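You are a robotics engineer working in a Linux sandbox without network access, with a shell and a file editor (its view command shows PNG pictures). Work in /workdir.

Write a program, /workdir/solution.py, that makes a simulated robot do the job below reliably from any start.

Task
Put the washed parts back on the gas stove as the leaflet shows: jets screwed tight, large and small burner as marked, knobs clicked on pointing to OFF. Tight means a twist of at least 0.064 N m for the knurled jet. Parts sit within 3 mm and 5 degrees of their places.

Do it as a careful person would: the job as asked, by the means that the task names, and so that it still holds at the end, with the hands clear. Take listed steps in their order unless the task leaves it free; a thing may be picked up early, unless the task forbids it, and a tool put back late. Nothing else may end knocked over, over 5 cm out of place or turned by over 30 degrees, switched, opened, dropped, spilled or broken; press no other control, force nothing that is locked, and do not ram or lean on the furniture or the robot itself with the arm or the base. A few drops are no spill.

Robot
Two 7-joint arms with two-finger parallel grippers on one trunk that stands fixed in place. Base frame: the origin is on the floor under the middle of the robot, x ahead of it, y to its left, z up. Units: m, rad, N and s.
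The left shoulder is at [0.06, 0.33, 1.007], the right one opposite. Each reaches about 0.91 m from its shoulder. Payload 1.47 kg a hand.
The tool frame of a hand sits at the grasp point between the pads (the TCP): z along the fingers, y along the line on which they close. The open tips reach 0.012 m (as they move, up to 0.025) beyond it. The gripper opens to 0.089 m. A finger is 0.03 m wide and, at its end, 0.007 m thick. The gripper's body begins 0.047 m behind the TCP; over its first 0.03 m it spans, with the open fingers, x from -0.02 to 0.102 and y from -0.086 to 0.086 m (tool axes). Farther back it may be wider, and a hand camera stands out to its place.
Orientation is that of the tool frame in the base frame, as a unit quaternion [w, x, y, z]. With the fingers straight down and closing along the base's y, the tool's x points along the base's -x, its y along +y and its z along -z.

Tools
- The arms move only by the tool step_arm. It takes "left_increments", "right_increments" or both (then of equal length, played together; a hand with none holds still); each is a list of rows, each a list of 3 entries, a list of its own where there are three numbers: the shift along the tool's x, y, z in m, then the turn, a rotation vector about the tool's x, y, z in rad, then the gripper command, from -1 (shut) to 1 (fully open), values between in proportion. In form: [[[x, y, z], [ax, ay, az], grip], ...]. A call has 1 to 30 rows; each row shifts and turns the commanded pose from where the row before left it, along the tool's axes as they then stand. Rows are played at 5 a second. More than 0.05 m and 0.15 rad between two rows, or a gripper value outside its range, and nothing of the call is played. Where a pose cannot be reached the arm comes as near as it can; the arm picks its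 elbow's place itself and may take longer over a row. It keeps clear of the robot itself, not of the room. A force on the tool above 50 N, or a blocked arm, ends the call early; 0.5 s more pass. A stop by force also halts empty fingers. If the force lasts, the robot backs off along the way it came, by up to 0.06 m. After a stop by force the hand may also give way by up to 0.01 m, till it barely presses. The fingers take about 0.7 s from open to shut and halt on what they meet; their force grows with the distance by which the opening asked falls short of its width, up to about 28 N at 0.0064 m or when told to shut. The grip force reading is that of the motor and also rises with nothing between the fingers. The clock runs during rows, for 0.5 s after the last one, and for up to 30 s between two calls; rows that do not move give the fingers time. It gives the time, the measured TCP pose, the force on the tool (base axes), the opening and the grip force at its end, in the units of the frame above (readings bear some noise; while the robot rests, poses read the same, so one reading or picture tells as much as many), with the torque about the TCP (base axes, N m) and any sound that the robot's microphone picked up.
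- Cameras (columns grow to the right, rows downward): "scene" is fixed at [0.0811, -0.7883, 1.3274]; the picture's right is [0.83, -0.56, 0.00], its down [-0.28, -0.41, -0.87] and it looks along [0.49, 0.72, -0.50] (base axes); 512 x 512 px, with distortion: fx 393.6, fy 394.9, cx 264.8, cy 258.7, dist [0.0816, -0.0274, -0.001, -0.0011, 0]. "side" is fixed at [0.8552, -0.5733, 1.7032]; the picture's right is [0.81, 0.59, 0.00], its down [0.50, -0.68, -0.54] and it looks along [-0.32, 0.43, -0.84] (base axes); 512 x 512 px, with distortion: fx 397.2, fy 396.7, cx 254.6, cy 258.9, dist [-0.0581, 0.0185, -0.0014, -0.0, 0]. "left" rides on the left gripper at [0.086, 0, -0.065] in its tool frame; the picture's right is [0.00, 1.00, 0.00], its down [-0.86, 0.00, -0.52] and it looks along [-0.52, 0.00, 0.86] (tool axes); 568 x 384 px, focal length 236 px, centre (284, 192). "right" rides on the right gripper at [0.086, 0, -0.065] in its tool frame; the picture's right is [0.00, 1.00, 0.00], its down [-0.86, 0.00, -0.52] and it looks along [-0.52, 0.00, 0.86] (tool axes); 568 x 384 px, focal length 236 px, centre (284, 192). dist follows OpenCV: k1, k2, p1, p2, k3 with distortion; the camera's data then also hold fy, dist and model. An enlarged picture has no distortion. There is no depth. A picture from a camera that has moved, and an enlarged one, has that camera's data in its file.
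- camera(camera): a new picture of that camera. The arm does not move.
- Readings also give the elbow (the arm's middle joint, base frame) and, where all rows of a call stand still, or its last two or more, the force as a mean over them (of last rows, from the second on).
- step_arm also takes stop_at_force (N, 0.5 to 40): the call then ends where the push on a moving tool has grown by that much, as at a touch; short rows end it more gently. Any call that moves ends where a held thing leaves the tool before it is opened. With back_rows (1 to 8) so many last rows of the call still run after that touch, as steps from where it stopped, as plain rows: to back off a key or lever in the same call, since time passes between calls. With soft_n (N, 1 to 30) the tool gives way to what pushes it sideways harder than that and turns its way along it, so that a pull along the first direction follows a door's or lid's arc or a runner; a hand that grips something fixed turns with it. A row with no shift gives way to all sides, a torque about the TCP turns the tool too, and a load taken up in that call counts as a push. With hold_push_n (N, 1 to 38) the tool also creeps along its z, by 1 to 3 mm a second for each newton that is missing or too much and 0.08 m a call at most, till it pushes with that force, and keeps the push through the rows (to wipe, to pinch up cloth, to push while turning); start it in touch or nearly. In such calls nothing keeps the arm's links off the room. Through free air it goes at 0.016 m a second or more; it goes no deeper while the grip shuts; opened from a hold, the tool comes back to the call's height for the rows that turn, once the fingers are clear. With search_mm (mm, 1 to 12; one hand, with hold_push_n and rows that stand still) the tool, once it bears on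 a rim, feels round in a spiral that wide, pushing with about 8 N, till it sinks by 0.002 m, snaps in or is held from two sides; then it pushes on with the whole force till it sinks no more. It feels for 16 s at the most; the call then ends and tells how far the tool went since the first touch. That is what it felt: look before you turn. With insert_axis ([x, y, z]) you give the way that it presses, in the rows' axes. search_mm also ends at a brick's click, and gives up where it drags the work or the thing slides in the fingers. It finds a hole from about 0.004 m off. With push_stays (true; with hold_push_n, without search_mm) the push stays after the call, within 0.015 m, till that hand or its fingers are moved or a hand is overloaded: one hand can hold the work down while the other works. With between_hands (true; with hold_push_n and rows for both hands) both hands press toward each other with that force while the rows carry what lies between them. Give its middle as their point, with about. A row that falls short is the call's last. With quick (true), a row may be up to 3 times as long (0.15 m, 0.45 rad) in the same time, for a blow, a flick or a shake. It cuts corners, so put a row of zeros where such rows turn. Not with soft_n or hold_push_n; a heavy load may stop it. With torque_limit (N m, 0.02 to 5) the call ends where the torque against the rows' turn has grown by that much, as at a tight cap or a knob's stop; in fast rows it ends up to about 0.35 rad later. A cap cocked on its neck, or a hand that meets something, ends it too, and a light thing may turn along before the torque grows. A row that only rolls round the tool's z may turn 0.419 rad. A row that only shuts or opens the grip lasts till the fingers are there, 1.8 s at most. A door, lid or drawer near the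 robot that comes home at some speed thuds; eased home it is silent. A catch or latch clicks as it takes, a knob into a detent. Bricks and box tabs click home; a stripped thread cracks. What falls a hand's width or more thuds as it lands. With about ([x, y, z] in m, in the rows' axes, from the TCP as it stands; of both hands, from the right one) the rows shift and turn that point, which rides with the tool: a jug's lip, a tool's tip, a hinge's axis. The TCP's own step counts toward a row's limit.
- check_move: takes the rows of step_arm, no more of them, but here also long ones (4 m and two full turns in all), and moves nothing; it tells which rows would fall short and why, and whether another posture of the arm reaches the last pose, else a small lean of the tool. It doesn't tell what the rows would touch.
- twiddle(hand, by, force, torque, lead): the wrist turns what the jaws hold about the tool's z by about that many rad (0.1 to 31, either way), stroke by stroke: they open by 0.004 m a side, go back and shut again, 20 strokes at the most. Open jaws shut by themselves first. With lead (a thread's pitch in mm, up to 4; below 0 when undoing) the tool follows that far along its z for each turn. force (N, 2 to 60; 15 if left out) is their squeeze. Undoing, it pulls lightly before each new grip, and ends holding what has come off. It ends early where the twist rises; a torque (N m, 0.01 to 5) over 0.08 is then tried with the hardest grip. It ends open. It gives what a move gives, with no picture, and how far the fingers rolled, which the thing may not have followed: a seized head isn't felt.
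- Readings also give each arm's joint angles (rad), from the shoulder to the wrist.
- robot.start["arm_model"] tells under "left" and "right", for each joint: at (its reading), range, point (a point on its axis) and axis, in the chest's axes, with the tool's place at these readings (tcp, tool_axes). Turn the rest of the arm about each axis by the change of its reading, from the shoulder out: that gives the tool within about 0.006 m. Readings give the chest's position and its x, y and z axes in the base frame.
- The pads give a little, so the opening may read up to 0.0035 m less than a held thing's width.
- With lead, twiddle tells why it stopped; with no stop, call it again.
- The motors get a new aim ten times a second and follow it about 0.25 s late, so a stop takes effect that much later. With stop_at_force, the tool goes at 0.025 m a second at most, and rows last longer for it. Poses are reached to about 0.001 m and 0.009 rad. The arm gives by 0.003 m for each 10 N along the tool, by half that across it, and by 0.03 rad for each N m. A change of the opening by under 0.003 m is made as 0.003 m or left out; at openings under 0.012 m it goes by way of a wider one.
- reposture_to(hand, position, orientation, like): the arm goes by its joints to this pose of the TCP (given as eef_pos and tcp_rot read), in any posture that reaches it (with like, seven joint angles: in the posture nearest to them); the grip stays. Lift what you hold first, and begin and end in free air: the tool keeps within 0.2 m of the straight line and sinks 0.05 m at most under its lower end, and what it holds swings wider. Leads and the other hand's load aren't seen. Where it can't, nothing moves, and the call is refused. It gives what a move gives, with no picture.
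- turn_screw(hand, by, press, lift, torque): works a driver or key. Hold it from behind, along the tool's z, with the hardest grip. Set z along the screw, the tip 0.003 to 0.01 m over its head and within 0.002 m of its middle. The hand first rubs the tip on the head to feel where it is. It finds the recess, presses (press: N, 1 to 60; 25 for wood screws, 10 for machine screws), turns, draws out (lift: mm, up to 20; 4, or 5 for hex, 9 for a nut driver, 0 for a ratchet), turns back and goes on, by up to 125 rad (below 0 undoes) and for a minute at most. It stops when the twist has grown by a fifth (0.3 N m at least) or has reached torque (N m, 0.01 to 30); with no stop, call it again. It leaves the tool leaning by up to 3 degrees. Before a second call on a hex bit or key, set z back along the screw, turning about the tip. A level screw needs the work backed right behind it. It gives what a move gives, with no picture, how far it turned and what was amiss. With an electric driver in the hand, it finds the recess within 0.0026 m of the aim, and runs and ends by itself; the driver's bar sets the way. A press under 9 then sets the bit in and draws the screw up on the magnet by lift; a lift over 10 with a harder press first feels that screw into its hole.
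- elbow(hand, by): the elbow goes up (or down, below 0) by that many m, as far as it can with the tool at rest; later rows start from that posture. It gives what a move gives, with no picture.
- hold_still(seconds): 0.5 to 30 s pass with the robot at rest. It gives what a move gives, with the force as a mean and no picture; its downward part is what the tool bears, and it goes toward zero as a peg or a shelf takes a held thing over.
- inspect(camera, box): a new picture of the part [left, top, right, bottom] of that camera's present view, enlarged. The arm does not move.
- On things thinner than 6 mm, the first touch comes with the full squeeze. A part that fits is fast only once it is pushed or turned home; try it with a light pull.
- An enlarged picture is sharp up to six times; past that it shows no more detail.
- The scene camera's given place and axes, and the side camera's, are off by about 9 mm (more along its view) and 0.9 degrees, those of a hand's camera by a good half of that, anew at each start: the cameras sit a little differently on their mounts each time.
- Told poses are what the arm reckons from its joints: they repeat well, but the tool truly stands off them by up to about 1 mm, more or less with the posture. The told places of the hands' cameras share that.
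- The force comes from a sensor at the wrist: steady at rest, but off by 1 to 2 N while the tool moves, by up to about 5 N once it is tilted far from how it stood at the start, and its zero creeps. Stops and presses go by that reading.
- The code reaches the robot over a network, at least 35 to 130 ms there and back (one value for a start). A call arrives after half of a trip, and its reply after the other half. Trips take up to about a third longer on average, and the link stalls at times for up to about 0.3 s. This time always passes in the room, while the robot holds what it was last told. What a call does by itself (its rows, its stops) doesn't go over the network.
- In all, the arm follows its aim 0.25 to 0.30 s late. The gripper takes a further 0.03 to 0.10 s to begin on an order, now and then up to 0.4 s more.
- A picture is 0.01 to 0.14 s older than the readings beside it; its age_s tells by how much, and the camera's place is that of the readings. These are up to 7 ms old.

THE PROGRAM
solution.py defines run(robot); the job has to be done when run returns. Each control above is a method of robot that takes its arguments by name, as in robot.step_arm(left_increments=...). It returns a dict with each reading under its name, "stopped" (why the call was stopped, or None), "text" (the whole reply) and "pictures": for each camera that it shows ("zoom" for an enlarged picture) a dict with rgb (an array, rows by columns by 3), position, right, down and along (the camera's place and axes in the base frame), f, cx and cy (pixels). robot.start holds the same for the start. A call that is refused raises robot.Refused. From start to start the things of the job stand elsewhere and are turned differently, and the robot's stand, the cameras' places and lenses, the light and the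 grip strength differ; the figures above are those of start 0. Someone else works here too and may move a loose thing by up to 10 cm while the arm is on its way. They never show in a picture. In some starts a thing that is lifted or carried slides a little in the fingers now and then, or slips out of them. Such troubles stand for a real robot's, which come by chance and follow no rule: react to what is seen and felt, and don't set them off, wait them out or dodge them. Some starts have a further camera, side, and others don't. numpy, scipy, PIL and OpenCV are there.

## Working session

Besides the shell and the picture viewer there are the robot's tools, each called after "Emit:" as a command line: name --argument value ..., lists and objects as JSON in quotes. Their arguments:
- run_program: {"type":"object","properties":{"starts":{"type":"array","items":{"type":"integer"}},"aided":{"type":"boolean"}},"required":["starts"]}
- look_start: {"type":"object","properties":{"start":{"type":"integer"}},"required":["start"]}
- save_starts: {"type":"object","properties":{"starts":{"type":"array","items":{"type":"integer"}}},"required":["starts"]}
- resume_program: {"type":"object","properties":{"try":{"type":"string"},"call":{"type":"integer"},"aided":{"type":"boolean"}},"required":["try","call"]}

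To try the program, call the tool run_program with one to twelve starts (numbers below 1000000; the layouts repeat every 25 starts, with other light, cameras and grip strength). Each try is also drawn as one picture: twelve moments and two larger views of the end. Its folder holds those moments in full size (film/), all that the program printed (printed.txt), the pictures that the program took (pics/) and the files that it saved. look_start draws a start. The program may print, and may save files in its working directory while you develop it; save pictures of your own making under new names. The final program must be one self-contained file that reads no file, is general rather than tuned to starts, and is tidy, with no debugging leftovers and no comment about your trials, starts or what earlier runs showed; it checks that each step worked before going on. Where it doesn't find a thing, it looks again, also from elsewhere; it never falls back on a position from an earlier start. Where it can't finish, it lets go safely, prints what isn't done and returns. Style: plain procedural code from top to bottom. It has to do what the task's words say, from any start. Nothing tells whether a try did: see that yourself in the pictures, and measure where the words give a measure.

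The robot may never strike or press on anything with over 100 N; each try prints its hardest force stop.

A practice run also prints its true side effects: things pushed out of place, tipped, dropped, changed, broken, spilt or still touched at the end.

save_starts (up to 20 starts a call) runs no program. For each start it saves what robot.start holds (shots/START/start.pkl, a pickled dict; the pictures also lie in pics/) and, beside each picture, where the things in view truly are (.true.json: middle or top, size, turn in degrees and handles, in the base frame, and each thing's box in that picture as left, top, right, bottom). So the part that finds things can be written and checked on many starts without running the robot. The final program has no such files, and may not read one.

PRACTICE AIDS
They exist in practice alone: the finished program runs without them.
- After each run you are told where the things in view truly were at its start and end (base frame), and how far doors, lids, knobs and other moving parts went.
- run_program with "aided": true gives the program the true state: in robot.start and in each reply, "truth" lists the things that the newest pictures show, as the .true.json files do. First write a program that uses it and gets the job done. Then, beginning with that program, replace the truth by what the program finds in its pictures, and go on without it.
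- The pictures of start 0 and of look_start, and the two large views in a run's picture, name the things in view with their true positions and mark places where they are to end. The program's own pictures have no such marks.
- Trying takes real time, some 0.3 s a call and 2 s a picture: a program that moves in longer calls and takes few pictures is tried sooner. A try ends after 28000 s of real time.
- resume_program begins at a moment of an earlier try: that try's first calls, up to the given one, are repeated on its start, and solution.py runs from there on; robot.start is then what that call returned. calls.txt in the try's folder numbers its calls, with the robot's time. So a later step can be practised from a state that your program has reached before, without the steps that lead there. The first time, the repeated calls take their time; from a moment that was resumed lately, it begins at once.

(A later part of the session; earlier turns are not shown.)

```bash
cd /workdir && ls -la && wc -l p*.py dbg.py solution.py && cat mk.sh && cat p1_head.py
```

```text
total 328
drwxr-xr-x  6 agent agent  4096 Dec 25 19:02 .
drwxr-xr-x 22 root  root   4096 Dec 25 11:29 ..
-rw-r--r--  1 agent agent  1175 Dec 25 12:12 ba.py
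-rw-r--r--  1 agent agent  3566 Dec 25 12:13 ba2.py
-rw-r--r--  1 agent agent  1785 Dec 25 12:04 body.py
-rw-r--r--  1 agent agent  1781 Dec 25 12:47 col.py
-rw-r--r--  1 agent agent  3311 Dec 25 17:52 dbg.py
-rw-r--r--  1 agent agent  1259 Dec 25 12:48 det.py
-rw-r--r--  1 agent agent   593 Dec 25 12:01 dv.py
-rw-r--r--  1 agent agent   885 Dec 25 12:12 dv2.py
-rw-r--r--  1 agent agent   594 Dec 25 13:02 exp.py
-rw-r--r--  1 agent agent  1806 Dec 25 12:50 idn.py
-rw-r--r--  1 agent agent  1115 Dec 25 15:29 kfit.py
-rwxr-xr-x  1 agent agent   262 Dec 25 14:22 lg.sh
-rw-r--r--  1 agent agent  3934 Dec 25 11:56 lib0.py
-rwxr-xr-x  1 agent agent   257 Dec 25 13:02 mk.sh
-rw-r--r--  1 agent agent   517 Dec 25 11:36 mont.py
-rw-r--r--  1 agent agent  1717 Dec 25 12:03 mounts.pkl
-rw-r--r--  1 agent agent   855 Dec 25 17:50 off.py
-rw-r--r--  1 agent agent 13032 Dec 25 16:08 old_p7.txt
-rw-r--r--  1 agent agent  6227 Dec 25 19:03 p1_head.py
-rw-r--r--  1 agent agent 16062 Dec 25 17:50 p2_vision.py
-rw-r--r--  1 agent agent 10007 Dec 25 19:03 p3_motion.py
-rw-r--r--  1 agent agent  5139 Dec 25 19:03 p4_find.py
-rw-r--r--  1 agent agent 10308 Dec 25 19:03 p5_scene.py
-rw-r--r--  1 agent agent  8264 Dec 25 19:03 p6_plan.py
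-rw-r--r--  1 agent agent 22444 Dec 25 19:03 p7_handle.py
drwxr-xr-x  2 agent agent  4096 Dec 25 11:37 pics
-rw-r--r--  1 agent agent  2823 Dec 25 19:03 ptest.py
-rwxr-xr-x  1 agent agent   378 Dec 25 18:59 ql.sh
-rw-r--r--  1 agent agent  2531 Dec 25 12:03 rh.py
drwxr-xr-x 37 agent agent  4096 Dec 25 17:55 runs
drwxr-xr-x 14 agent agent  4096 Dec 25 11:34 shots
-rw-r--r--  1 agent agent 81762 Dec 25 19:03 solution.py
-rw-r--r--  1 agent agent  1073 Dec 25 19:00 st.py
-rw-r--r--  1 agent agent   684 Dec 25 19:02 st2.py
drwxr-xr-x  3 agent agent  4096 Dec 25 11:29 start0
-rw-r--r--  1 agent agent   443 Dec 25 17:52 sub.py
-rw-r--r--  1 agent agent   502 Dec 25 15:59 t1.py
-rw-r--r--  1 agent agent  1017 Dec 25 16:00 t2.py
-rw-r--r--  1 agent agent   667 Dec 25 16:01 t3.py
-rw-r--r--  1 agent agent   683 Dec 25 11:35 tr.py
-rw-r--r--  1 agent agent  2296 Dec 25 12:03 v0.py
    95 p1_head.py
   311 p2_vision.py
   225 p3_motion.py
   110 p4_find.py
   202 p5_scene.py
   150 p6_plan.py
   477 p7_handle.py
    41 ptest.py
    54 dbg.py
  1624 solution.py
  3289 total
#!/bin/bash
# usage: mk.sh [extra.py]  (dev build)
cd /workdir && cat p1_head.py p2_vision.py p3_motion.py p4_find.py p5_scene.py p6_plan.py $(ls p7_*.py 2>/dev/null) dbg.py "$@" > solution.py && python -c "import ast;ast.parse(open('solution.py').read())"
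"""Put the washed parts back on the two-burner gas stove, in the order of its leaflet."""
import contextlib
import functools
import itertools

import cv2
import numpy as np
from scipy.optimize import least_squares
from scipy.spatial.transform import Rotation

MM = 0.001
UP = np.array([0.0, 0.0, 1.0])
CELL = 2 * MM  # of the height map
HEADROOM = 0.012  # between the travelling hand or its load and the things under it

# The robot.
FULL_OPENING = 0.0888
MAX_STRETCH = 0.638  # shoulder to wrist; the straight arm measures 0.649
MAX_TWIST = 160  # degrees between the camera's side of the hand and the way out from the shoulder
CAMERA_AT = np.array([0.086, 0.0, -0.065])  # tool frame
CAMERA_LOOKS = np.array([-0.5182, 0.0, 0.8553])
HOME_JOINTS = np.radians([20, -24, -32, 121, -12, 80, -7])  # of either arm when it is parked
LOOK_DOWN = 31.2  # tilt of the tool at which its camera looks straight down

# Shapes in mm. A part's frame has its origin in the middle of its underside and z up its axis.
# "outline" is the cut (radius, height) of the turned body, "blocks" are (x0, x1, y0, y1, z0, z1).
SHAPES = {
    "post": dict(outline=[(0, 0), (13, 0), (13, 13), (12, 14), (5.1, 14), (4.1, 13), (4.1, 3), (0, 3)]),
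    "stem": dict(outline=[(0, 0), (3, 0), (3, 15.2), (2.2, 16), (0, 16)]),
    "jet": dict(outline=[(0, 0), (2.8, 0), (3.5, 0.7), (3.5, 5.5), (6.5, 5.5), (7.2, 6.6), (7.2, 16.4), (6.5, 17.5),
                         (0.7, 17.5), (0.7, 16), (0, 16)]),
    "dish": dict(outline=[(13.8, 0), (68, 0), (68, 13), (66.2, 13), (63.6, 4), (13.8, 3)]),
    "large base": dict(outline=[(13.7, 0), (18, 0), (18, 19), (29, 25), (29, 30), (23.4, 30), (23.4, 33), (22.4, 34),
                                (21.4, 34), (20.7, 30), (13.7, 30)]),
    "small base": dict(outline=[(13.7, 0), (18, 0), (18, 19), (22, 25), (22, 30), (16.4, 30), (16.4, 33), (15.4, 34),
                                (14.4, 34), (13.7, 30)]),
    "large ring": dict(outline=[(24.8, 0), (28.8, 0), (29, 10.2), (28.2, 11), (24.8, 11), (24.1, 10.2), (24.1, 0.7)]),
    "small ring": dict(outline=[(17.8, 0), (21.8, 0), (22, 10.2), (21.2, 11), (17.8, 11), (17.1, 10.2), (17.1, 0.7)]),
    "large cap": dict(outline=[(0, 0), (22.2, 0), (23.4, 1.2), (23.4, 5.7), (29.4, 5.7), (29.4, 10.4), (28.4, 11.6),
                               (0, 11.7)]),
    "small cap": dict(outline=[(0, 0), (15.2, 0), (16.4, 1.2), (16.4, 5.7), (22.4, 5.7), (22.4, 10.4), (21.4, 11.6),
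                               (0, 11.7)]),
    "support": dict(outline=[(69.2, 1), (75.8, 1), (75.8, 8), (69.2, 8)],
                    blocks=[(22, 76, -3.5, 3.5, 56, 64), (69.5, 76, -3.5, 3.5, 8, 64)], copies=4),
    "knob": dict(outline=[(4.2, 0), (18, 0), (18, 6), (16.9, 7.1), (0, 7.1), (0, 6), (3.3, 6), (3.3, 0.9)],
                 blocks=[(-16.5, 16.5, -4.9, 4.9, 7.1, 20.9), (2.6, 15.2, -1.9, 1.9, 20.9, 21.1)]),
}
# Where a part's colour is judged: radius and height as shares of its own.
SKINS = dict(jet=(0.4, 0.6), dish=(0.6, 0.3), base=(0.88, 0.88), ring=(0.91, 1.0), cap=(0.88, 1.0), support=(0.95, 0.12),
             knob=(0.7, 0.36))

# The stove, in its own frame: the origin lies on its top between the burners, x points to its back.
WORKTOP_GUESS = 0.74  # where the search for the stove begins; the height is then measured
TABLE, MAT = -0.068, -0.058
POSTS = [(0, 0.0917, 0), (0, -0.0917, 0)]
STEMS = [(-0.126, 0.046, 0), (-0.126, -0.046, 0)]
LABELS = [(-0.13, 0.13, 0), (-0.13, -0.13, 0)]
# Flat things round it as (x0, x1, y0, y1, top): mat, jet holder, gas inlet and the stove's body.
SLABS = [(-0.244, 0.106, -0.485, 0.485, MAT), (-0.222, -0.196, -0.042, 0.042, MAT + 0.006),
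         (0.08, 0.1, -0.16, -0.11, -0.015), (-0.159, 0.081, -0.19, 0.19, 0.0)]
LEAFLET = (0.12, 0.33)  # it leans back from behind this x, within this y to either side
STOPOVERS = [(-0.125, 0.165), (-0.125, -0.165), (-0.11, 0.12), (-0.11, -0.12), (-0.08, 0.0)]

# Ways to search the worktop: the camera's places, the levels on which parts are sought, and how far round the mat.
FIRST_SEARCH = dict(rows=(-0.25, -0.1, 0.03), columns=(0.36, 0.12, -0.12, -0.36), height=0.31, levels=[MAT], reach=0.06)
WIDE_SEARCH = dict(rows=(-0.33, -0.2, -0.07, 0.06), columns=(0.48, 0.24, 0.04, -0.04, -0.24, -0.48), height=0.26,
                   levels=[MAT, 0], reach=0.16)

STOCK = {"support": 2, "dish": 2, "large base": 1, "small base": 1, "large ring": 1, "small ring": 1, "large cap": 1,
         "small cap": 1, "knob": 2, "jet": 2}

# How each part is held (mm, degrees): the band of heights that the pads should cover, how low a finger may reach,
# the tilts of the tool against the part's axis, and where the pads sit (along the tool's x and y) if off the axis.
GRIPS = dict(
    jet=dict(band=(6, 16), lowest=4.2, tilts=(0, 10, 20, 30, -10, 86, 90, 176, 180, -176), width=15),
    dish=dict(band=(7, 13), lowest=5.5, tilts=(0,), width=5, off=[(0, 66), (0, -66)]),
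    base=dict(band=(25, 30), lowest=10, tilts=(0, 10, 20, 30, 40, -10)),
    ring=dict(band=(2, 10), lowest=1.5, tilts=(0, 10, 17, 24, 30, -10)),
    cap=dict(band=(6, 10.5), lowest=1.5, tilts=(0, 10, 17, 24, 30, -10)),
    support=dict(band=(56, 64), lowest=44, tilts=(0, 10, 20, 30, 40, 50), width=7, off=[(-45, 0)]),
    knob=dict(band=(16, 21.5), lowest=15.5, tilts=(0,), width=10),
)

# How each part sits on the stove (mm): the piece it goes on or round, the height of its underside over the stove's
# top, and how far above that place it first meets the piece.
SEATS = dict(jet=("post", 11.3, 3), dish=("post", 0, 26), base=("post", 3, 23), ring=("base", 33, 4), cap=("ring", 38.3, 6),
             support=("dish", -1, 52), knob=("stem", 3, 13))
JET_PITCH, JET_TURNS = 1 * MM, 3
TIGHT = 0.075  # N m
NUDGES = [(0, 0), (0, 0), (1.5, 0), (-1.5, 0), (0, 1.5), (0, -1.5)]  # mm, tried in turn if a part jams on its way down
MAX_TRIES = 8  # moves of a part toward one seat
LOOK_BACK = dict(support=0.03, dish=0.05)
# The edge scores from which a fit counts: for a part that is searched for, and for one seen just where it is expected.
SURE = dict(jet=0.33, dish=0.48, base=0.45, ring=0.36, cap=0.42, support=0.41, knob=0.35)
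LIKELY = dict(jet=0.25, dish=0.33, base=0.3, ring=0.28, cap=0.25, support=0.38, knob=0.3)
```

```bash
cd /workdir && cat p2_vision.py
```

```text
# ---------------------------------------------------------------- geometry

def turn(vector):
    return Rotation.from_rotvec(vector).as_matrix()


def unit(v):
    return v / np.maximum(np.linalg.norm(v, axis=-1, keepdims=True), 1e-12)


def swing(a, b):
    """The shortest rotation that takes direction a to direction b."""
    axis = np.cross(a, b)
    if np.linalg.norm(axis) < 1e-9:
        return np.eye(3) if a @ b > 0 else turn(np.pi * unit(np.cross(a, [0.6, 0.8, 0.1])))
    return turn(unit(axis) * np.arctan2(np.linalg.norm(axis), a @ b))


def lean(rot):
    """Angle in degrees between a part's axis and the vertical."""
    return np.degrees(np.arccos(np.clip(rot[2, 2], -1, 1)))


def tip_reach(opening):
    """How far the finger tips reach beyond the TCP at this opening."""
    return np.sqrt(0.055 ** 2 - (opening / 2 - 0.009) ** 2) - 0.030


def lattice(low, high, step):
    """Points that fill a box, its faces included."""
    ticks = [np.linspace(a, b, int(np.ceil(abs(b - a) / step - 1e-6)) + 1) for a, b in zip(low, high)]
    return np.stack(np.meshgrid(*ticks), axis=-1).reshape(-1, 3)


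def make_model(shape):
    """Edge points with their tangents, and a look-up table of the solid, for one shape."""
    outline = np.array(shape["outline"], float) * MM
    radius, height = outline.max(axis=0)
    points, tangents, blocks, cloud = [], [], [], []
    for first, second in zip(outline, np.roll(outline, 1, axis=0)):
        for r, h in np.linspace(first, second, int(np.linalg.norm(first - second) / (3 * MM)) + 1, endpoint=False):
            a = np.linspace(0, 2 * np.pi, int(r / (0.5 * MM)) + 12, endpoint=False)
            cloud.append(np.c_[r * np.cos(a), r * np.sin(a), np.full(len(a), h)])
    for r, h in outline[outline[:, 0] > 0]:
        a = np.linspace(0, 2 * np.pi, int(np.clip(90 * np.sqrt(r / radius), 16, 90)), endpoint=False)
        points.append(np.c_[r * np.cos(a), r * np.sin(a), np.full(len(a), h)])
        tangents.append(np.c_[-np.sin(a), np.cos(a), np.zeros(len(a))])
    copies = shape.get("copies", 1)
    for block in np.array(shape.get("blocks", []), float).reshape(-1, 3, 2) * MM:
        height = max(height, block[2, 1])
        for k in range(copies):
            spin = turn(UP * 2 * np.pi * k / copies)
            low, high = np.sort(spin @ block, axis=1).T
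            blocks.append((low, high))
            cloud.append(lattice(low, high, 3 * MM))
            for axis in range(3):
                count = int((high - low)[axis] / (radius / 12))
                for corner in range(4 * (count > 1)):
                    edge = np.tile(low, (count, 1))
                    edge[:, axis] += (high - low)[axis] * (np.arange(count) + 0.5) / count
                    for other, upper in (((axis + 1) % 3, corner & 1), ((axis + 2) % 3, corner & 2)):
                        if upper:
                            edge[:, other] = high[other]
                    points.append(edge)
                    tangents.append(np.tile(np.eye(3)[axis], (count, 1)))
    solid = np.zeros((int(height / 1e-4) + 6, int(radius / 1e-4) + 6), np.uint8)
    cv2.fillPoly(solid, [np.round(outline / 1e-4).astype(np.int32) + [0, 1]], 1)
    walls = [(a, b) for a, b in zip(outline, outline[1:]) if b[1] - a[1] > 3 * MM and abs(a[0] - b[0]) < MM]
    return dict(points=np.vstack(points), tangents=np.vstack(tangents), blocks=blocks, walls=walls,
                cloud=np.vstack(cloud), solid=cv2.erode(solid, np.ones((5, 5))) > 0, radius=radius, height=height)


MODELS = {kind: make_model(shape) for kind, shape in SHAPES.items()}


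def middle(part):
    return part["pos"] + part["rot"][:, 2] * MODELS[part["kind"]]["height"] / 2


def blocked(points, eye, low, high):
    """Which of the lines from the points to the eye pass through the box."""
    ray = eye - points + 1e-12
    a, b = (low - points) / ray, (high - points) / ray
    return np.maximum(np.minimum(a, b).max(axis=1), 0) < np.minimum(np.maximum(a, b).min(axis=1), 1)


def behind_stove(stove, points, eye):
    """Which of the points the stove's body hides from the eye."""
    x0, x1, y0, y1, top = SLABS[-1]
    points, eye = (points - stove["pos"]) @ stove["rot"], (eye - stove["pos"]) @ stove["rot"]
    return blocked(points, eye, np.array([x0, y0, MAT]), np.array([x1, y1, top - 4 * MM]))


def visible_edges(part, view):
    """The part's edge points and tangents (base frame) that neither the part, the stove nor the fingers hide."""
    model = MODELS[part["kind"]]
    eye = (view["eye"] - part["pos"]) @ part["rot"]
    points, tangents = [model["points"]], [model["tangents"]]
    bearing, distance = np.arctan2(eye[1], eye[0]), np.hypot(eye[0], eye[1])
    for (r, h0), (_, h1) in model["walls"]:
        if distance > r + 0.15 * abs(eye[2]):
            h = np.linspace(h0, h1, 2 + int(10 * (h1 - h0) / model["radius"] * distance / np.linalg.norm(eye)))[1:-1]
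            for a in bearing + np.arccos(r / distance) * np.array([-1, 1]):
                points.append(np.c_[np.full(len(h), r * np.cos(a)), np.full(len(h), r * np.sin(a)), h])
                tangents.append(np.tile(UP, (len(h), 1)))
    points, tangents = np.vstack(points), np.vstack(tangents)
    depth = min(2 * model["radius"] + model["height"], 1.2 * model["height"] / max(abs(unit(eye)[2]), 0.05))
    ray = points[:, None] + unit(eye - points)[:, None] * (depth * np.linspace(0.1, 1, 36) ** 2)[:, None]
    rows, cols = model["solid"].shape
    seen = ~model["solid"][np.clip(ray[..., 2] / 1e-4 + 1, 0, rows - 1).astype(int),
                           np.minimum(np.hypot(ray[..., 0], ray[..., 1]) / 1e-4, cols - 1).astype(int)].any(axis=1)
    points, tangents = points[seen], tangents[seen]
    for low, high in model["blocks"]:
        seen = ~blocked(points, eye, low + 1e-4, high - 1e-4)
        points, tangents = points[seen], tangents[seen]
    points, tangents = part["pos"] + points @ part["rot"].T, tangents @ part["rot"].T
    tcp, rot = view["tool"]
    local, eye = (points - tcp) @ rot, (view["eye"] - tcp) @ rot
    half, tip = view["opening"] / 2, tip_reach(view["opening"])
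    seen = ~behind_stove(view["stove"], points, view["eye"]) if view["stove"] else np.ones(len(points), bool)
    for side in (-1, 1):
        for outer, end in ((0.008, tip), (0.016, tip - 0.007), (0.045, tip - 0.04)):
            y0, y1 = sorted((side * half, side * (half + outer)))
            seen &= ~blocked(local, eye, np.array([-0.016, y0, -0.08]), np.array([0.016, y1, end]))
    return points[seen], tangents[seen]


# ---------------------------------------------------------------- pictures

def mounted(picture, mount):
    """The camera's true place and axes, given how it sits off its told mount (shift, turn)."""
    axes = Rotation.from_matrix(np.array([picture["right"], picture["down"], picture["along"]])).as_matrix()
    return np.asarray(picture["position"]) + mount[:3] @ axes, turn(mount[3:]) @ axes


def project(view, points):
    d = (points - view["eye"]) @ view["axes"].T
    return d[..., :2] / np.maximum(d[..., 2:], 1e-3) * view["f"] + view["centre"]


def on_level(view, pixels, z):
    """Where the sight lines through the pixels meet the level z."""
    d = (np.asarray(pixels, float) - view["centre"]) / view["f"]
    ray = d @ view["axes"][:2] + view["axes"][2]
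    return view["eye"] + ray * (z - view["eye"][2]) / np.minimum(ray[..., 2:], -1e-3)


def colours(view, points):
    """The picture's colours at the points; nan for those outside it."""
    pixels = project(view, points).reshape(len(points), -1, 2).astype(np.float32)
    found = cv2.remap(view["smooth"], pixels, None, cv2.INTER_LINEAR, borderValue=[np.nan] * 3)
    return found.reshape(points.shape)


def make_view(picture, hand):
    """A picture by the hand's camera with its edge points, found to a fraction of a pixel."""
    smooth = cv2.GaussianBlur(picture["rgb"].astype(np.float32), (0, 0), 0.9)
    gx, gy = cv2.Sobel(smooth, cv2.CV_32F, 1, 0) / 8, cv2.Sobel(smooth, cv2.CV_32F, 0, 1) / 8
    a, b = (gx * gx - gy * gy).sum(axis=2), 2 * (gx * gy).sum(axis=2)
    a, b = cv2.GaussianBlur(a, (0, 0), 0.6), cv2.GaussianBlur(b, (0, 0), 0.6)
    size, angle = np.sqrt(np.hypot(a, b)), np.arctan2(b, a) / 2
    normal = np.dstack([np.cos(angle), np.sin(angle)])
    grid = np.dstack(np.meshgrid(*(np.arange(n, dtype=np.float32) for n in size.shape[::-1])))
    ahead, behind = (cv2.remap(size, grid + s * normal, None, cv2.INTER_LINEAR) for s in (1, -1))
    noise = max(float(np.median(size)), 0.5)
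    ridge = (size >= ahead) & (size > behind) & (size > 2 * noise)
    ridge[:2] = ridge[-2:] = ridge[:, :2] = ridge[:, -2:] = False
    size, ahead, behind, normal = size[ridge], ahead[ridge], behind[ridge], normal[ridge]
    spots = grid[ridge] + normal * (0.5 * (behind - ahead) / (ahead + behind - 2 * size))[:, None]
    index = np.zeros(ridge.shape, np.float32)
    index[ridge] = 1 + np.arange(len(spots))
    index = np.where(ridge, index, cv2.dilate(index, np.ones((2, 2)))).astype(int)
    eye, axes = mounted(picture, hand["mount"])
    return dict(picture=picture, smooth=smooth, eye=eye + hand["bias"], axes=axes, f=picture["f"],
                centre=np.array([picture["cx"], picture["cy"]]) - 0.5, index=index,
                tool=(hand["at"], hand["axes"]), opening=hand["opening"], stove=hand["stove"],
                spots=np.vstack([[0, 0], spots]), normals=np.vstack([[1, 0], normal]),
                weights=np.r_[0, 1 - (2 * noise / size) ** 1.2])


def match_edges(view, points, tangents, spread):
    """For each model edge point: how far along its normal the picture's edges lie, and how sure that is."""
    pixels = project(view, points)
    rows, cols = view["index"].shape
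    inside = (pixels > 3).all(axis=1) & (pixels < [cols - 4, rows - 4]).all(axis=1)
    points, tangents, pixels = points[inside], tangents[inside], pixels[inside]
    along = unit(project(view, points + 1e-4 * tangents) - pixels)
    normal = np.c_[-along[:, 1], along[:, 0]]
    local = (points - view["eye"]) @ view["axes"].T
    scale = view["f"] / local[:, 2]
    sigma = max(spread * view["f"] / np.linalg.norm(local.sum(axis=0) / max(len(local), 1) + 1e-3), 0.8)
    steps = np.arange(-np.ceil(2.3 * sigma), np.ceil(2.3 * sigma) + 1)
    probe = np.rint(pixels[:, None] + normal[:, None] * steps[:, None]).astype(int)
    hit = view["index"][np.clip(probe[..., 1], 0, rows - 1), np.clip(probe[..., 0], 0, cols - 1)]
    i, j = np.nonzero(hit)
    hit = hit[i, j]
    gap = ((view["spots"][hit] - pixels[i]) * normal[i]).sum(axis=1)
    agree = (view["normals"][hit] * normal[i]).sum(axis=1) ** 2
    weight = view["weights"][hit] * agree ** 12 * np.exp(-0.5 * (gap / sigma) ** 2)
    total = np.bincount(i, weight, len(points))
    best = np.zeros(len(points))
    np.maximum.at(best, i, weight)
    offset = np.bincount(i, weight * gap, len(points)) / (total + 1e-9)
    slope = np.c_[normal, -(normal * local[:, :2]).sum(axis=1) / local[:, 2]] @ view["axes"]
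    return points, slope, offset / scale, best, scale / sigma


def edge_score(part, views):
    """Share (0 to 1) of the part's visible edges that the pictures show where they should be."""
    found = [match_edges(view, *visible_edges(part, view), 0.2 * MM)[3] for view in views]
    found = np.concatenate(found)
    return found.sum() / max(len(found), 40)


def settle(part, views, spread, slack, frame=np.eye(3)):
    """Slide a part's model onto the edges in the pictures, from about `spread` away.

    slack holds how far it may well be off along and about the frame's x, y and z."""
    part = dict(part)
    both = np.kron(np.eye(2), frame)
    firmness = both / np.maximum(np.array(slack, float), 1e-6) ** 2 @ both.T
    moved = np.zeros(6)
    while True:
        edges = [visible_edges(part, view) for view in views]
        for _ in range(3):
            centre = middle(part)
            lhs, rhs = firmness, -firmness @ moved
            for view, (points, tangents) in zip(views, edges):
                points, slope, offset, sure, sharpness = match_edges(view, points, tangents, spread)
                jacobian = np.c_[slope, np.cross(points - centre, slope)]
                weighted = jacobian * (0.3 * sure * sharpness ** 2)[:, None]
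                lhs, rhs = lhs + weighted.T @ jacobian, rhs + weighted.T @ offset
            step = 1.3 * np.linalg.solve(lhs + 0.3 * firmness, rhs)
            moved += step
            spin = turn(step[3:])
            part.update(pos=centre + step[:3] + spin @ (part["pos"] - centre), rot=spin @ part["rot"])
            edges = [(centre + step[:3] + (p - centre) @ spin.T, t @ spin.T) for p, t in edges]
        if spread < 0.16 * MM:
            part["score"] = edge_score(part, views)
            return part
        spread *= 0.55


def fit(guesses, views, spread, slack, frame=np.eye(3)):
    """The best fit from several guesses, polished by small shakes out of near misses."""
    best = max((settle(guess, views, spread, slack, frame) for guess in guesses), key=lambda p: p["score"])
    axes = views[-1]["axes"]
    for shift in np.vstack([axes[:2], -axes[:2], 3 * axes[2], -3 * axes[2]]) * 0.8 * MM:
        shift = frame @ (shift @ frame * (np.array(slack[:3]) > 0.5 * MM))
        other = settle(dict(best, pos=best["pos"] + shift), views, 0.4 * MM, slack, frame)
        if other["score"] > best["score"]:
            best = other
    return best


def edge_maps(view, cell):
    """Coarse maps of where the picture has edges, one map for each of twelve directions."""
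    store = view.setdefault("maps", {})
    if cell not in store:
        rows, cols = view["index"].shape
        maps = np.zeros((12, rows // cell + 1, cols // cell + 1), np.float32)
        u, v = np.clip((view["spots"] + 0.5) // cell, 0, None).astype(int).T
        angle = np.arctan2(view["normals"][:, 1], view["normals"][:, 0])
        for k in range(12):
            np.maximum.at(maps[k], (v, u), view["weights"] * np.cos(angle - k * np.pi / 12) ** 24)
            maps[k] = 0.75 * cv2.dilate(maps[k], np.ones((3, 3))) + 0.25 * cv2.dilate(maps[k], np.ones((2, 2)))
        store[cell] = maps
    return store[cell]


def sightings(guess, view, radius, count=1, level=True):
    """The best places, within the radius, to which the guess can be shifted to fit the picture's edges.

    With level it keeps its height; without, it keeps its distance from the camera."""
    centre = middle(guess)
    depth = (centre - view["eye"]) @ view["axes"][2]
    points, tangents = visible_edges(guess, view)
    if len(points) < 20 or depth < 0.03:
        return []
    points, tangents = points[::1 + len(points) // 220], tangents[::1 + len(points) // 220]
    cell = max(1, int(round(0.7 * MM * view["f"] / depth)))
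    maps = edge_maps(view, cell)
    pixels = project(view, points)
    along = project(view, points + 1e-4 * tangents) - pixels
    bins = np.rint(np.arctan2(along[:, 0], -along[:, 1]) * 12 / np.pi).astype(int) % 12
    home = project(view, centre)
    offsets = np.rint((pixels - home) / cell).astype(int)
    span = radius * view["f"] / depth
    u0, v0 = np.maximum((home - span) // cell, 0).astype(int)
    u1, v1 = np.minimum((home + span) // cell + 1, maps.shape[:0:-1]).astype(int)
    pad = np.abs(offsets).max()
    if u1 <= u0 or v1 <= v0 or pad > 600:
        return []
    maps = np.pad(maps, ((0, 0), (pad, pad), (pad, pad)))
    votes = np.zeros((v1 - v0, u1 - u0), np.float32)
    for k, (du, dv) in zip(bins, offsets + pad):
        votes += maps[k, v0 + dv:v1 + dv, u0 + du:u1 + du]
    votes = cv2.GaussianBlur(votes, (0, 0), 0.7) / len(bins)
    found = []
    for _ in range(count):
        _, score, _, (u, v) = cv2.minMaxLoc(votes)
        cv2.circle(votes, (u, v), 5, 0, -1)
        pixel = (np.array([u + u0, v + v0]) + 0.5) * cell - 0.5
        if level:
            shift = on_level(view, pixel, centre[2]) - centre
        else:
            shift = (pixel - home) / view["f"] * depth @ view["axes"][:2]
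        found.append(dict(guess, pos=guess["pos"] + shift, score=score))
    return found
```

```bash
cd /workdir && cat p3_motion.py
```

```text
# ---------------------------------------------------------------- arm motion

class Trouble(Exception):
    """A step did not work out."""


def tool_rot(heading, tilt):
    """Fingers down with the camera's side toward the heading, then the tips swung that way by the tilt (degrees)."""
    return turn(UP * np.radians(heading)) @ np.diag([1.0, -1.0, -1.0]) @ turn([0, np.radians(tilt), 0])


def heading_of(rot):
    return np.degrees(np.arctan2(rot[0, 1], -rot[1, 1]))


def tilt_of(rot):
    return np.degrees(np.arctan2(rot[2, 0], -rot[2, 2]))


def wrapped(angle):
    return (angle + 180) % 360 - 180


def outward(hand, point):
    """The heading from the hand's shoulder to a point."""
    return np.degrees(np.arctan2(point[1] - hand["shoulder"][1], point[0] - hand["shoulder"][0]))


def dot(a, b):
    return (a * b).sum(axis=-1, keepdims=True)


def posture(hand, pos, rot):
    """For tool poses: the distance from shoulder to wrist, and the wrist's swivel, bend and twist in degrees."""
    z = rot[..., 2]
    flange = pos - 0.2467 * z - hand["shoulder"]
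    forearm = flange
    stretch = np.linalg.norm(flange - 0.076 * unit(flange - dot(flange, z) * z), axis=-1)
    for _ in range(3):
        ahead = unit(forearm - dot(forearm, z) * z)
        wrist = flange - 0.076 * ahead
        span = np.linalg.norm(wrist, axis=-1, keepdims=True)
        dip = np.arccos(np.clip((0.0347 + span ** 2) / (0.7024 * span), -1, 1)) + 0.2225
        dip -= np.arcsin(wrist[..., 2:] / span)
        out = unit(wrist * [1, 1, 0])
        forearm, under = out * np.cos(dip) - UP * np.sin(dip), -out * np.sin(dip) - UP * np.cos(dip)
    swivel = np.arctan2(dot(z, np.cross(UP, out)), dot(z, under))
    bend = np.arccos(np.clip(dot(z, forearm), -1, 1))
    twist = np.arctan2(dot(ahead, rot[..., 1]), dot(ahead, rot[..., 0]))
    return (stretch, *np.degrees([swivel, bend, twist])[..., 0])


def strain(hand, pos, rot):
    """How awkward tool poses are for the arm: about 0 when easy, infinite when out of its reach."""
    stretch, swivel, bend, twist = posture(hand, pos, rot)
    cost = (np.maximum(stretch - 0.6, 0) / 0.06) ** 2 + (np.maximum(35 - bend, 0) / 20) ** 2
    cost += (twist / 150) ** 2 + (swivel / 130) ** 2
    within = (stretch > 0.24) & (stretch < MAX_STRETCH) & (bend > 15) & (abs(swivel) < 125) & (abs(twist) < MAX_TWIST)
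    return np.where(within, cost, np.inf)


def within_reach(hand, pos, rot):
    """The position, drawn in toward the shoulder if the arm would fall short of it."""
    inward = unit((hand["shoulder"] - pos) * [1, 1, 0])
    for _ in range(10):
        excess = posture(hand, pos, rot)[0] - MAX_STRETCH - 3 * MM
        if excess < 0.1 * MM:
            break
        pos = pos + excess * inward
    return pos


def read(hand, reply):
    """Take over the readings of a reply."""
    name = hand["name"]
    w, x, y, z = reply[name + "_tcp_rot"]
    hand.update(at=reply[name + "_eef_pos"] + hand["bias"], axes=Rotation.from_quat([x, y, z, w]).as_matrix(),
                opening=reply[name + "_width"], force=np.array(reply[name + "_wrist_force"], float),
                torque=np.array(reply[name + "_wrist_torque"], float), joints=reply[name + "_joint angles"],
                reply=reply)


def resync(hand, share=1.0):
    """Draw the pose that the hand is believed to be told toward the one that it reads."""
    error = Rotation.from_matrix(hand["axes"] @ hand["rot"].T).as_rotvec()
    hand["pos"] = hand["pos"] + share * (hand["at"] - hand["pos"])
    hand["rot"] = turn(share * error) @ hand["rot"]


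def grip_for(opening):
    return float(np.clip(2 * opening / FULL_OPENING - 1, -1, 1))


def play(hand, poses, **options):
    """Take the hand through closely spaced poses. Returns False if it was stopped or fell short."""
    steps, last = [], hand["pos"]
    for pos, rot in poses:
        count = int(np.linalg.norm(pos - last) / 0.045) + 1
        steps += [(point, rot) for point in np.linspace(last, pos, count + 1)[1:]]
        last = pos
    for first in range(0, len(steps), 30):
        rows, start = [], hand["pos"]
        for pos, rot in steps[first:first + 30]:
            rows.append([(hand["rot"].T @ (pos - hand["pos"])).tolist(),
                         Rotation.from_matrix(hand["rot"].T @ rot).as_rotvec().tolist(), hand["grip"]])
            hand["pos"], hand["rot"] = pos, rot
        reply = hand["robot"].step_arm(**{hand["name"] + "_increments": rows}, **options)
        read(hand, reply)
        trace(hand, "play", len(rows), options)
        if reply["stopped"] or "out of reach" in reply["text"]:
            way = unit(hand["pos"] - start)
            on_line = start + way * ((hand["at"] - start) @ way)
            told = hand["rot"]
            resync(hand)
            if "stop_at_force" in options and np.linalg.norm(on_line - hand["at"]) < 3 * MM:
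                hand["pos"], hand["rot"] = on_line, told
            return False
    return True


def line(hand, pos, rot=None, step=0.035, start=None):
    """Poses along a straight line, as far as the arm reaches; the wrist turns the way that keeps clear of its stop."""
    pos0, rot0 = start or (hand["pos"], hand["rot"])
    rot = rot0 if rot is None else rot
    twist0 = wrapped(heading_of(rot0) - outward(hand, pos0))
    if np.allclose(rot0, hand["rot"]):
        twist0 += 360 * np.round((hand["side"] * np.degrees(hand["joints"][6]) - twist0) / 360)
    sweep = outward(hand, pos) + wrapped(heading_of(rot) - outward(hand, pos)) - outward(hand, pos0) - twist0
    spin = UP * np.radians(0 if rot is rot0 else sweep)
    rest = Rotation.from_matrix((turn(spin) @ rot0).T @ rot).as_rotvec()
    count = int(max(np.linalg.norm(pos - pos0) / step, (np.linalg.norm(spin) + np.linalg.norm(rest)) / 0.145)) + 1
    poses = [(pos0 + (pos - pos0) * t, turn(spin * t) @ rot0 @ turn(rest * t)) for t in np.arange(1, count + 1) / count]
    return [(within_reach(hand, *pose), pose[1]) for pose in poses]


def ways_to(hand, pos, rot):
    """Lists of poses that lead to a pose: the straight way, then ways with the tool more and more upright meanwhile."""
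    start = (hand["pos"], hand["rot"])
    yield [start] + line(hand, pos, rot, 0.03)
    for most in (35, 20, 0):
        first, last = ((p, tool_rot(heading_of(r), min(tilt_of(r), most))) for p, r in (start, (pos, rot)))
        yield [start] + line(hand, *first) + line(hand, *last, 0.03, first) + line(hand, pos, rot, 0.03, last)


def least_bend(hand, poses):
    """How near to straight the wrist comes at these poses; passing through straight would flip it over."""
    return posture(hand, *map(np.array, zip(*poses)))[2].min()


def follow(hand, *legs, free=True):
    """Move along lists of poses, with a pause after each, and come to rest; free tells that nothing holds the hand."""
    poses = [pose for leg in legs for pose in leg + leg[-1:]]
    if not play(hand, poses + poses[-1:] * 2):
        raise Trouble("the %s arm was stopped on its way" % hand["name"])
    if free and np.linalg.norm(hand["at"] - hand["pos"]) > 1.5 * MM:
        resync(hand, 0.5)


def move(hand, pos, rot=None, step=0.035):
    follow(hand, line(hand, pos, rot, step))


def rise(hand, z):
    """Go straight up to that height, if the hand is lower."""
    if hand["pos"][2] < z:
        move(hand, np.r_[hand["pos"][:2], z], step=0.02)


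def feel(hand, pos, force, step):
    """Go straight up or down to a position until something pushes back. Returns whether it got there."""
    plumb = (np.r_[pos[:2], hand["pos"][2]], hand["rot"])
    return play(hand, line(hand, pos, step=step, start=plumb), stop_at_force=force)


def elbow_out(hand):
    """How far the elbow stands to the side of the upright plane through shoulder and wrist."""
    out = unit((hand["at"] - 0.25 * hand["axes"][:, 2] - hand["shoulder"]) * [1, 1, 0])
    return np.cross(UP, out) @ (hand["reply"][hand["name"] + "_elbow"] - hand["shoulder"])


def raise_elbow(hand):
    """Bring the elbow back over the arm if it has wandered; posture() counts on that."""
    if abs(elbow_out(hand)) > 0.1:
        read(hand, hand["robot"].elbow(hand=hand["name"], by=0.2))
        trace(hand, "play", 0, "ELBOW")


def set_jaws(hand, opening):
    """Open the jaws that wide, or with 0 shut them on what lies between."""
    hand["grip"] = grip_for(opening)
    play(hand, [(hand["pos"], hand["rot"])] * 2)


def photograph(hand, point, radius):
    """An enlarged view of what lies within the radius of a point, through the hand's camera."""
    rot = hand["axes"]
    told = dict(position=hand["at"] + rot @ CAMERA_AT, right=rot[:, 1], along=rot @ CAMERA_LOOKS,
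                down=np.cross(rot @ CAMERA_LOOKS, rot[:, 1]))
    eye, axes = mounted(told, hand["mount"])
    local = axes @ (point - eye)
    rows, cols = hand["lens"]["rgb"].shape[:2]
    scale = hand["lens"]["f"] / max(local[2], 0.03)
    half = np.clip(radius * scale * np.linalg.norm(local) / max(local[2], 0.03), rows / 12, rows / 2)
    half = np.array([half * cols / rows, half])
    centre = np.clip(local[:2] * scale + [hand["lens"]["cx"], hand["lens"]["cy"]], half, [cols, rows] - half)
    box = np.clip(np.rint(np.r_[centre - half, centre + half]), 0, [cols, rows, cols, rows])
    picture = hand["robot"].inspect(camera=hand["name"], box=[int(n) for n in box])["pictures"]["zoom"]
    return make_view(picture, hand)


def aimed(point, rot, distance):
    """The TCP position at which the hand's camera looks at the point from that distance."""
    return point - rot @ (CAMERA_AT + CAMERA_LOOKS * distance)


def make_hand(robot, name):
    start = robot.start
    shoulder = np.array(start["chest position"]) + start["arm_model"][name]["point"][1]
    hand = dict(robot=robot, name=name, side=1 if name == "left" else -1, shoulder=shoulder, grip=1.0,
                mount=np.zeros(6), bias=np.zeros(3), centre=0.0, lens=start["pictures"][name], stove=None, holds=None)
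    read(hand, start)
    hand.update(pos=hand["at"], rot=hand["axes"])
    return hand
```

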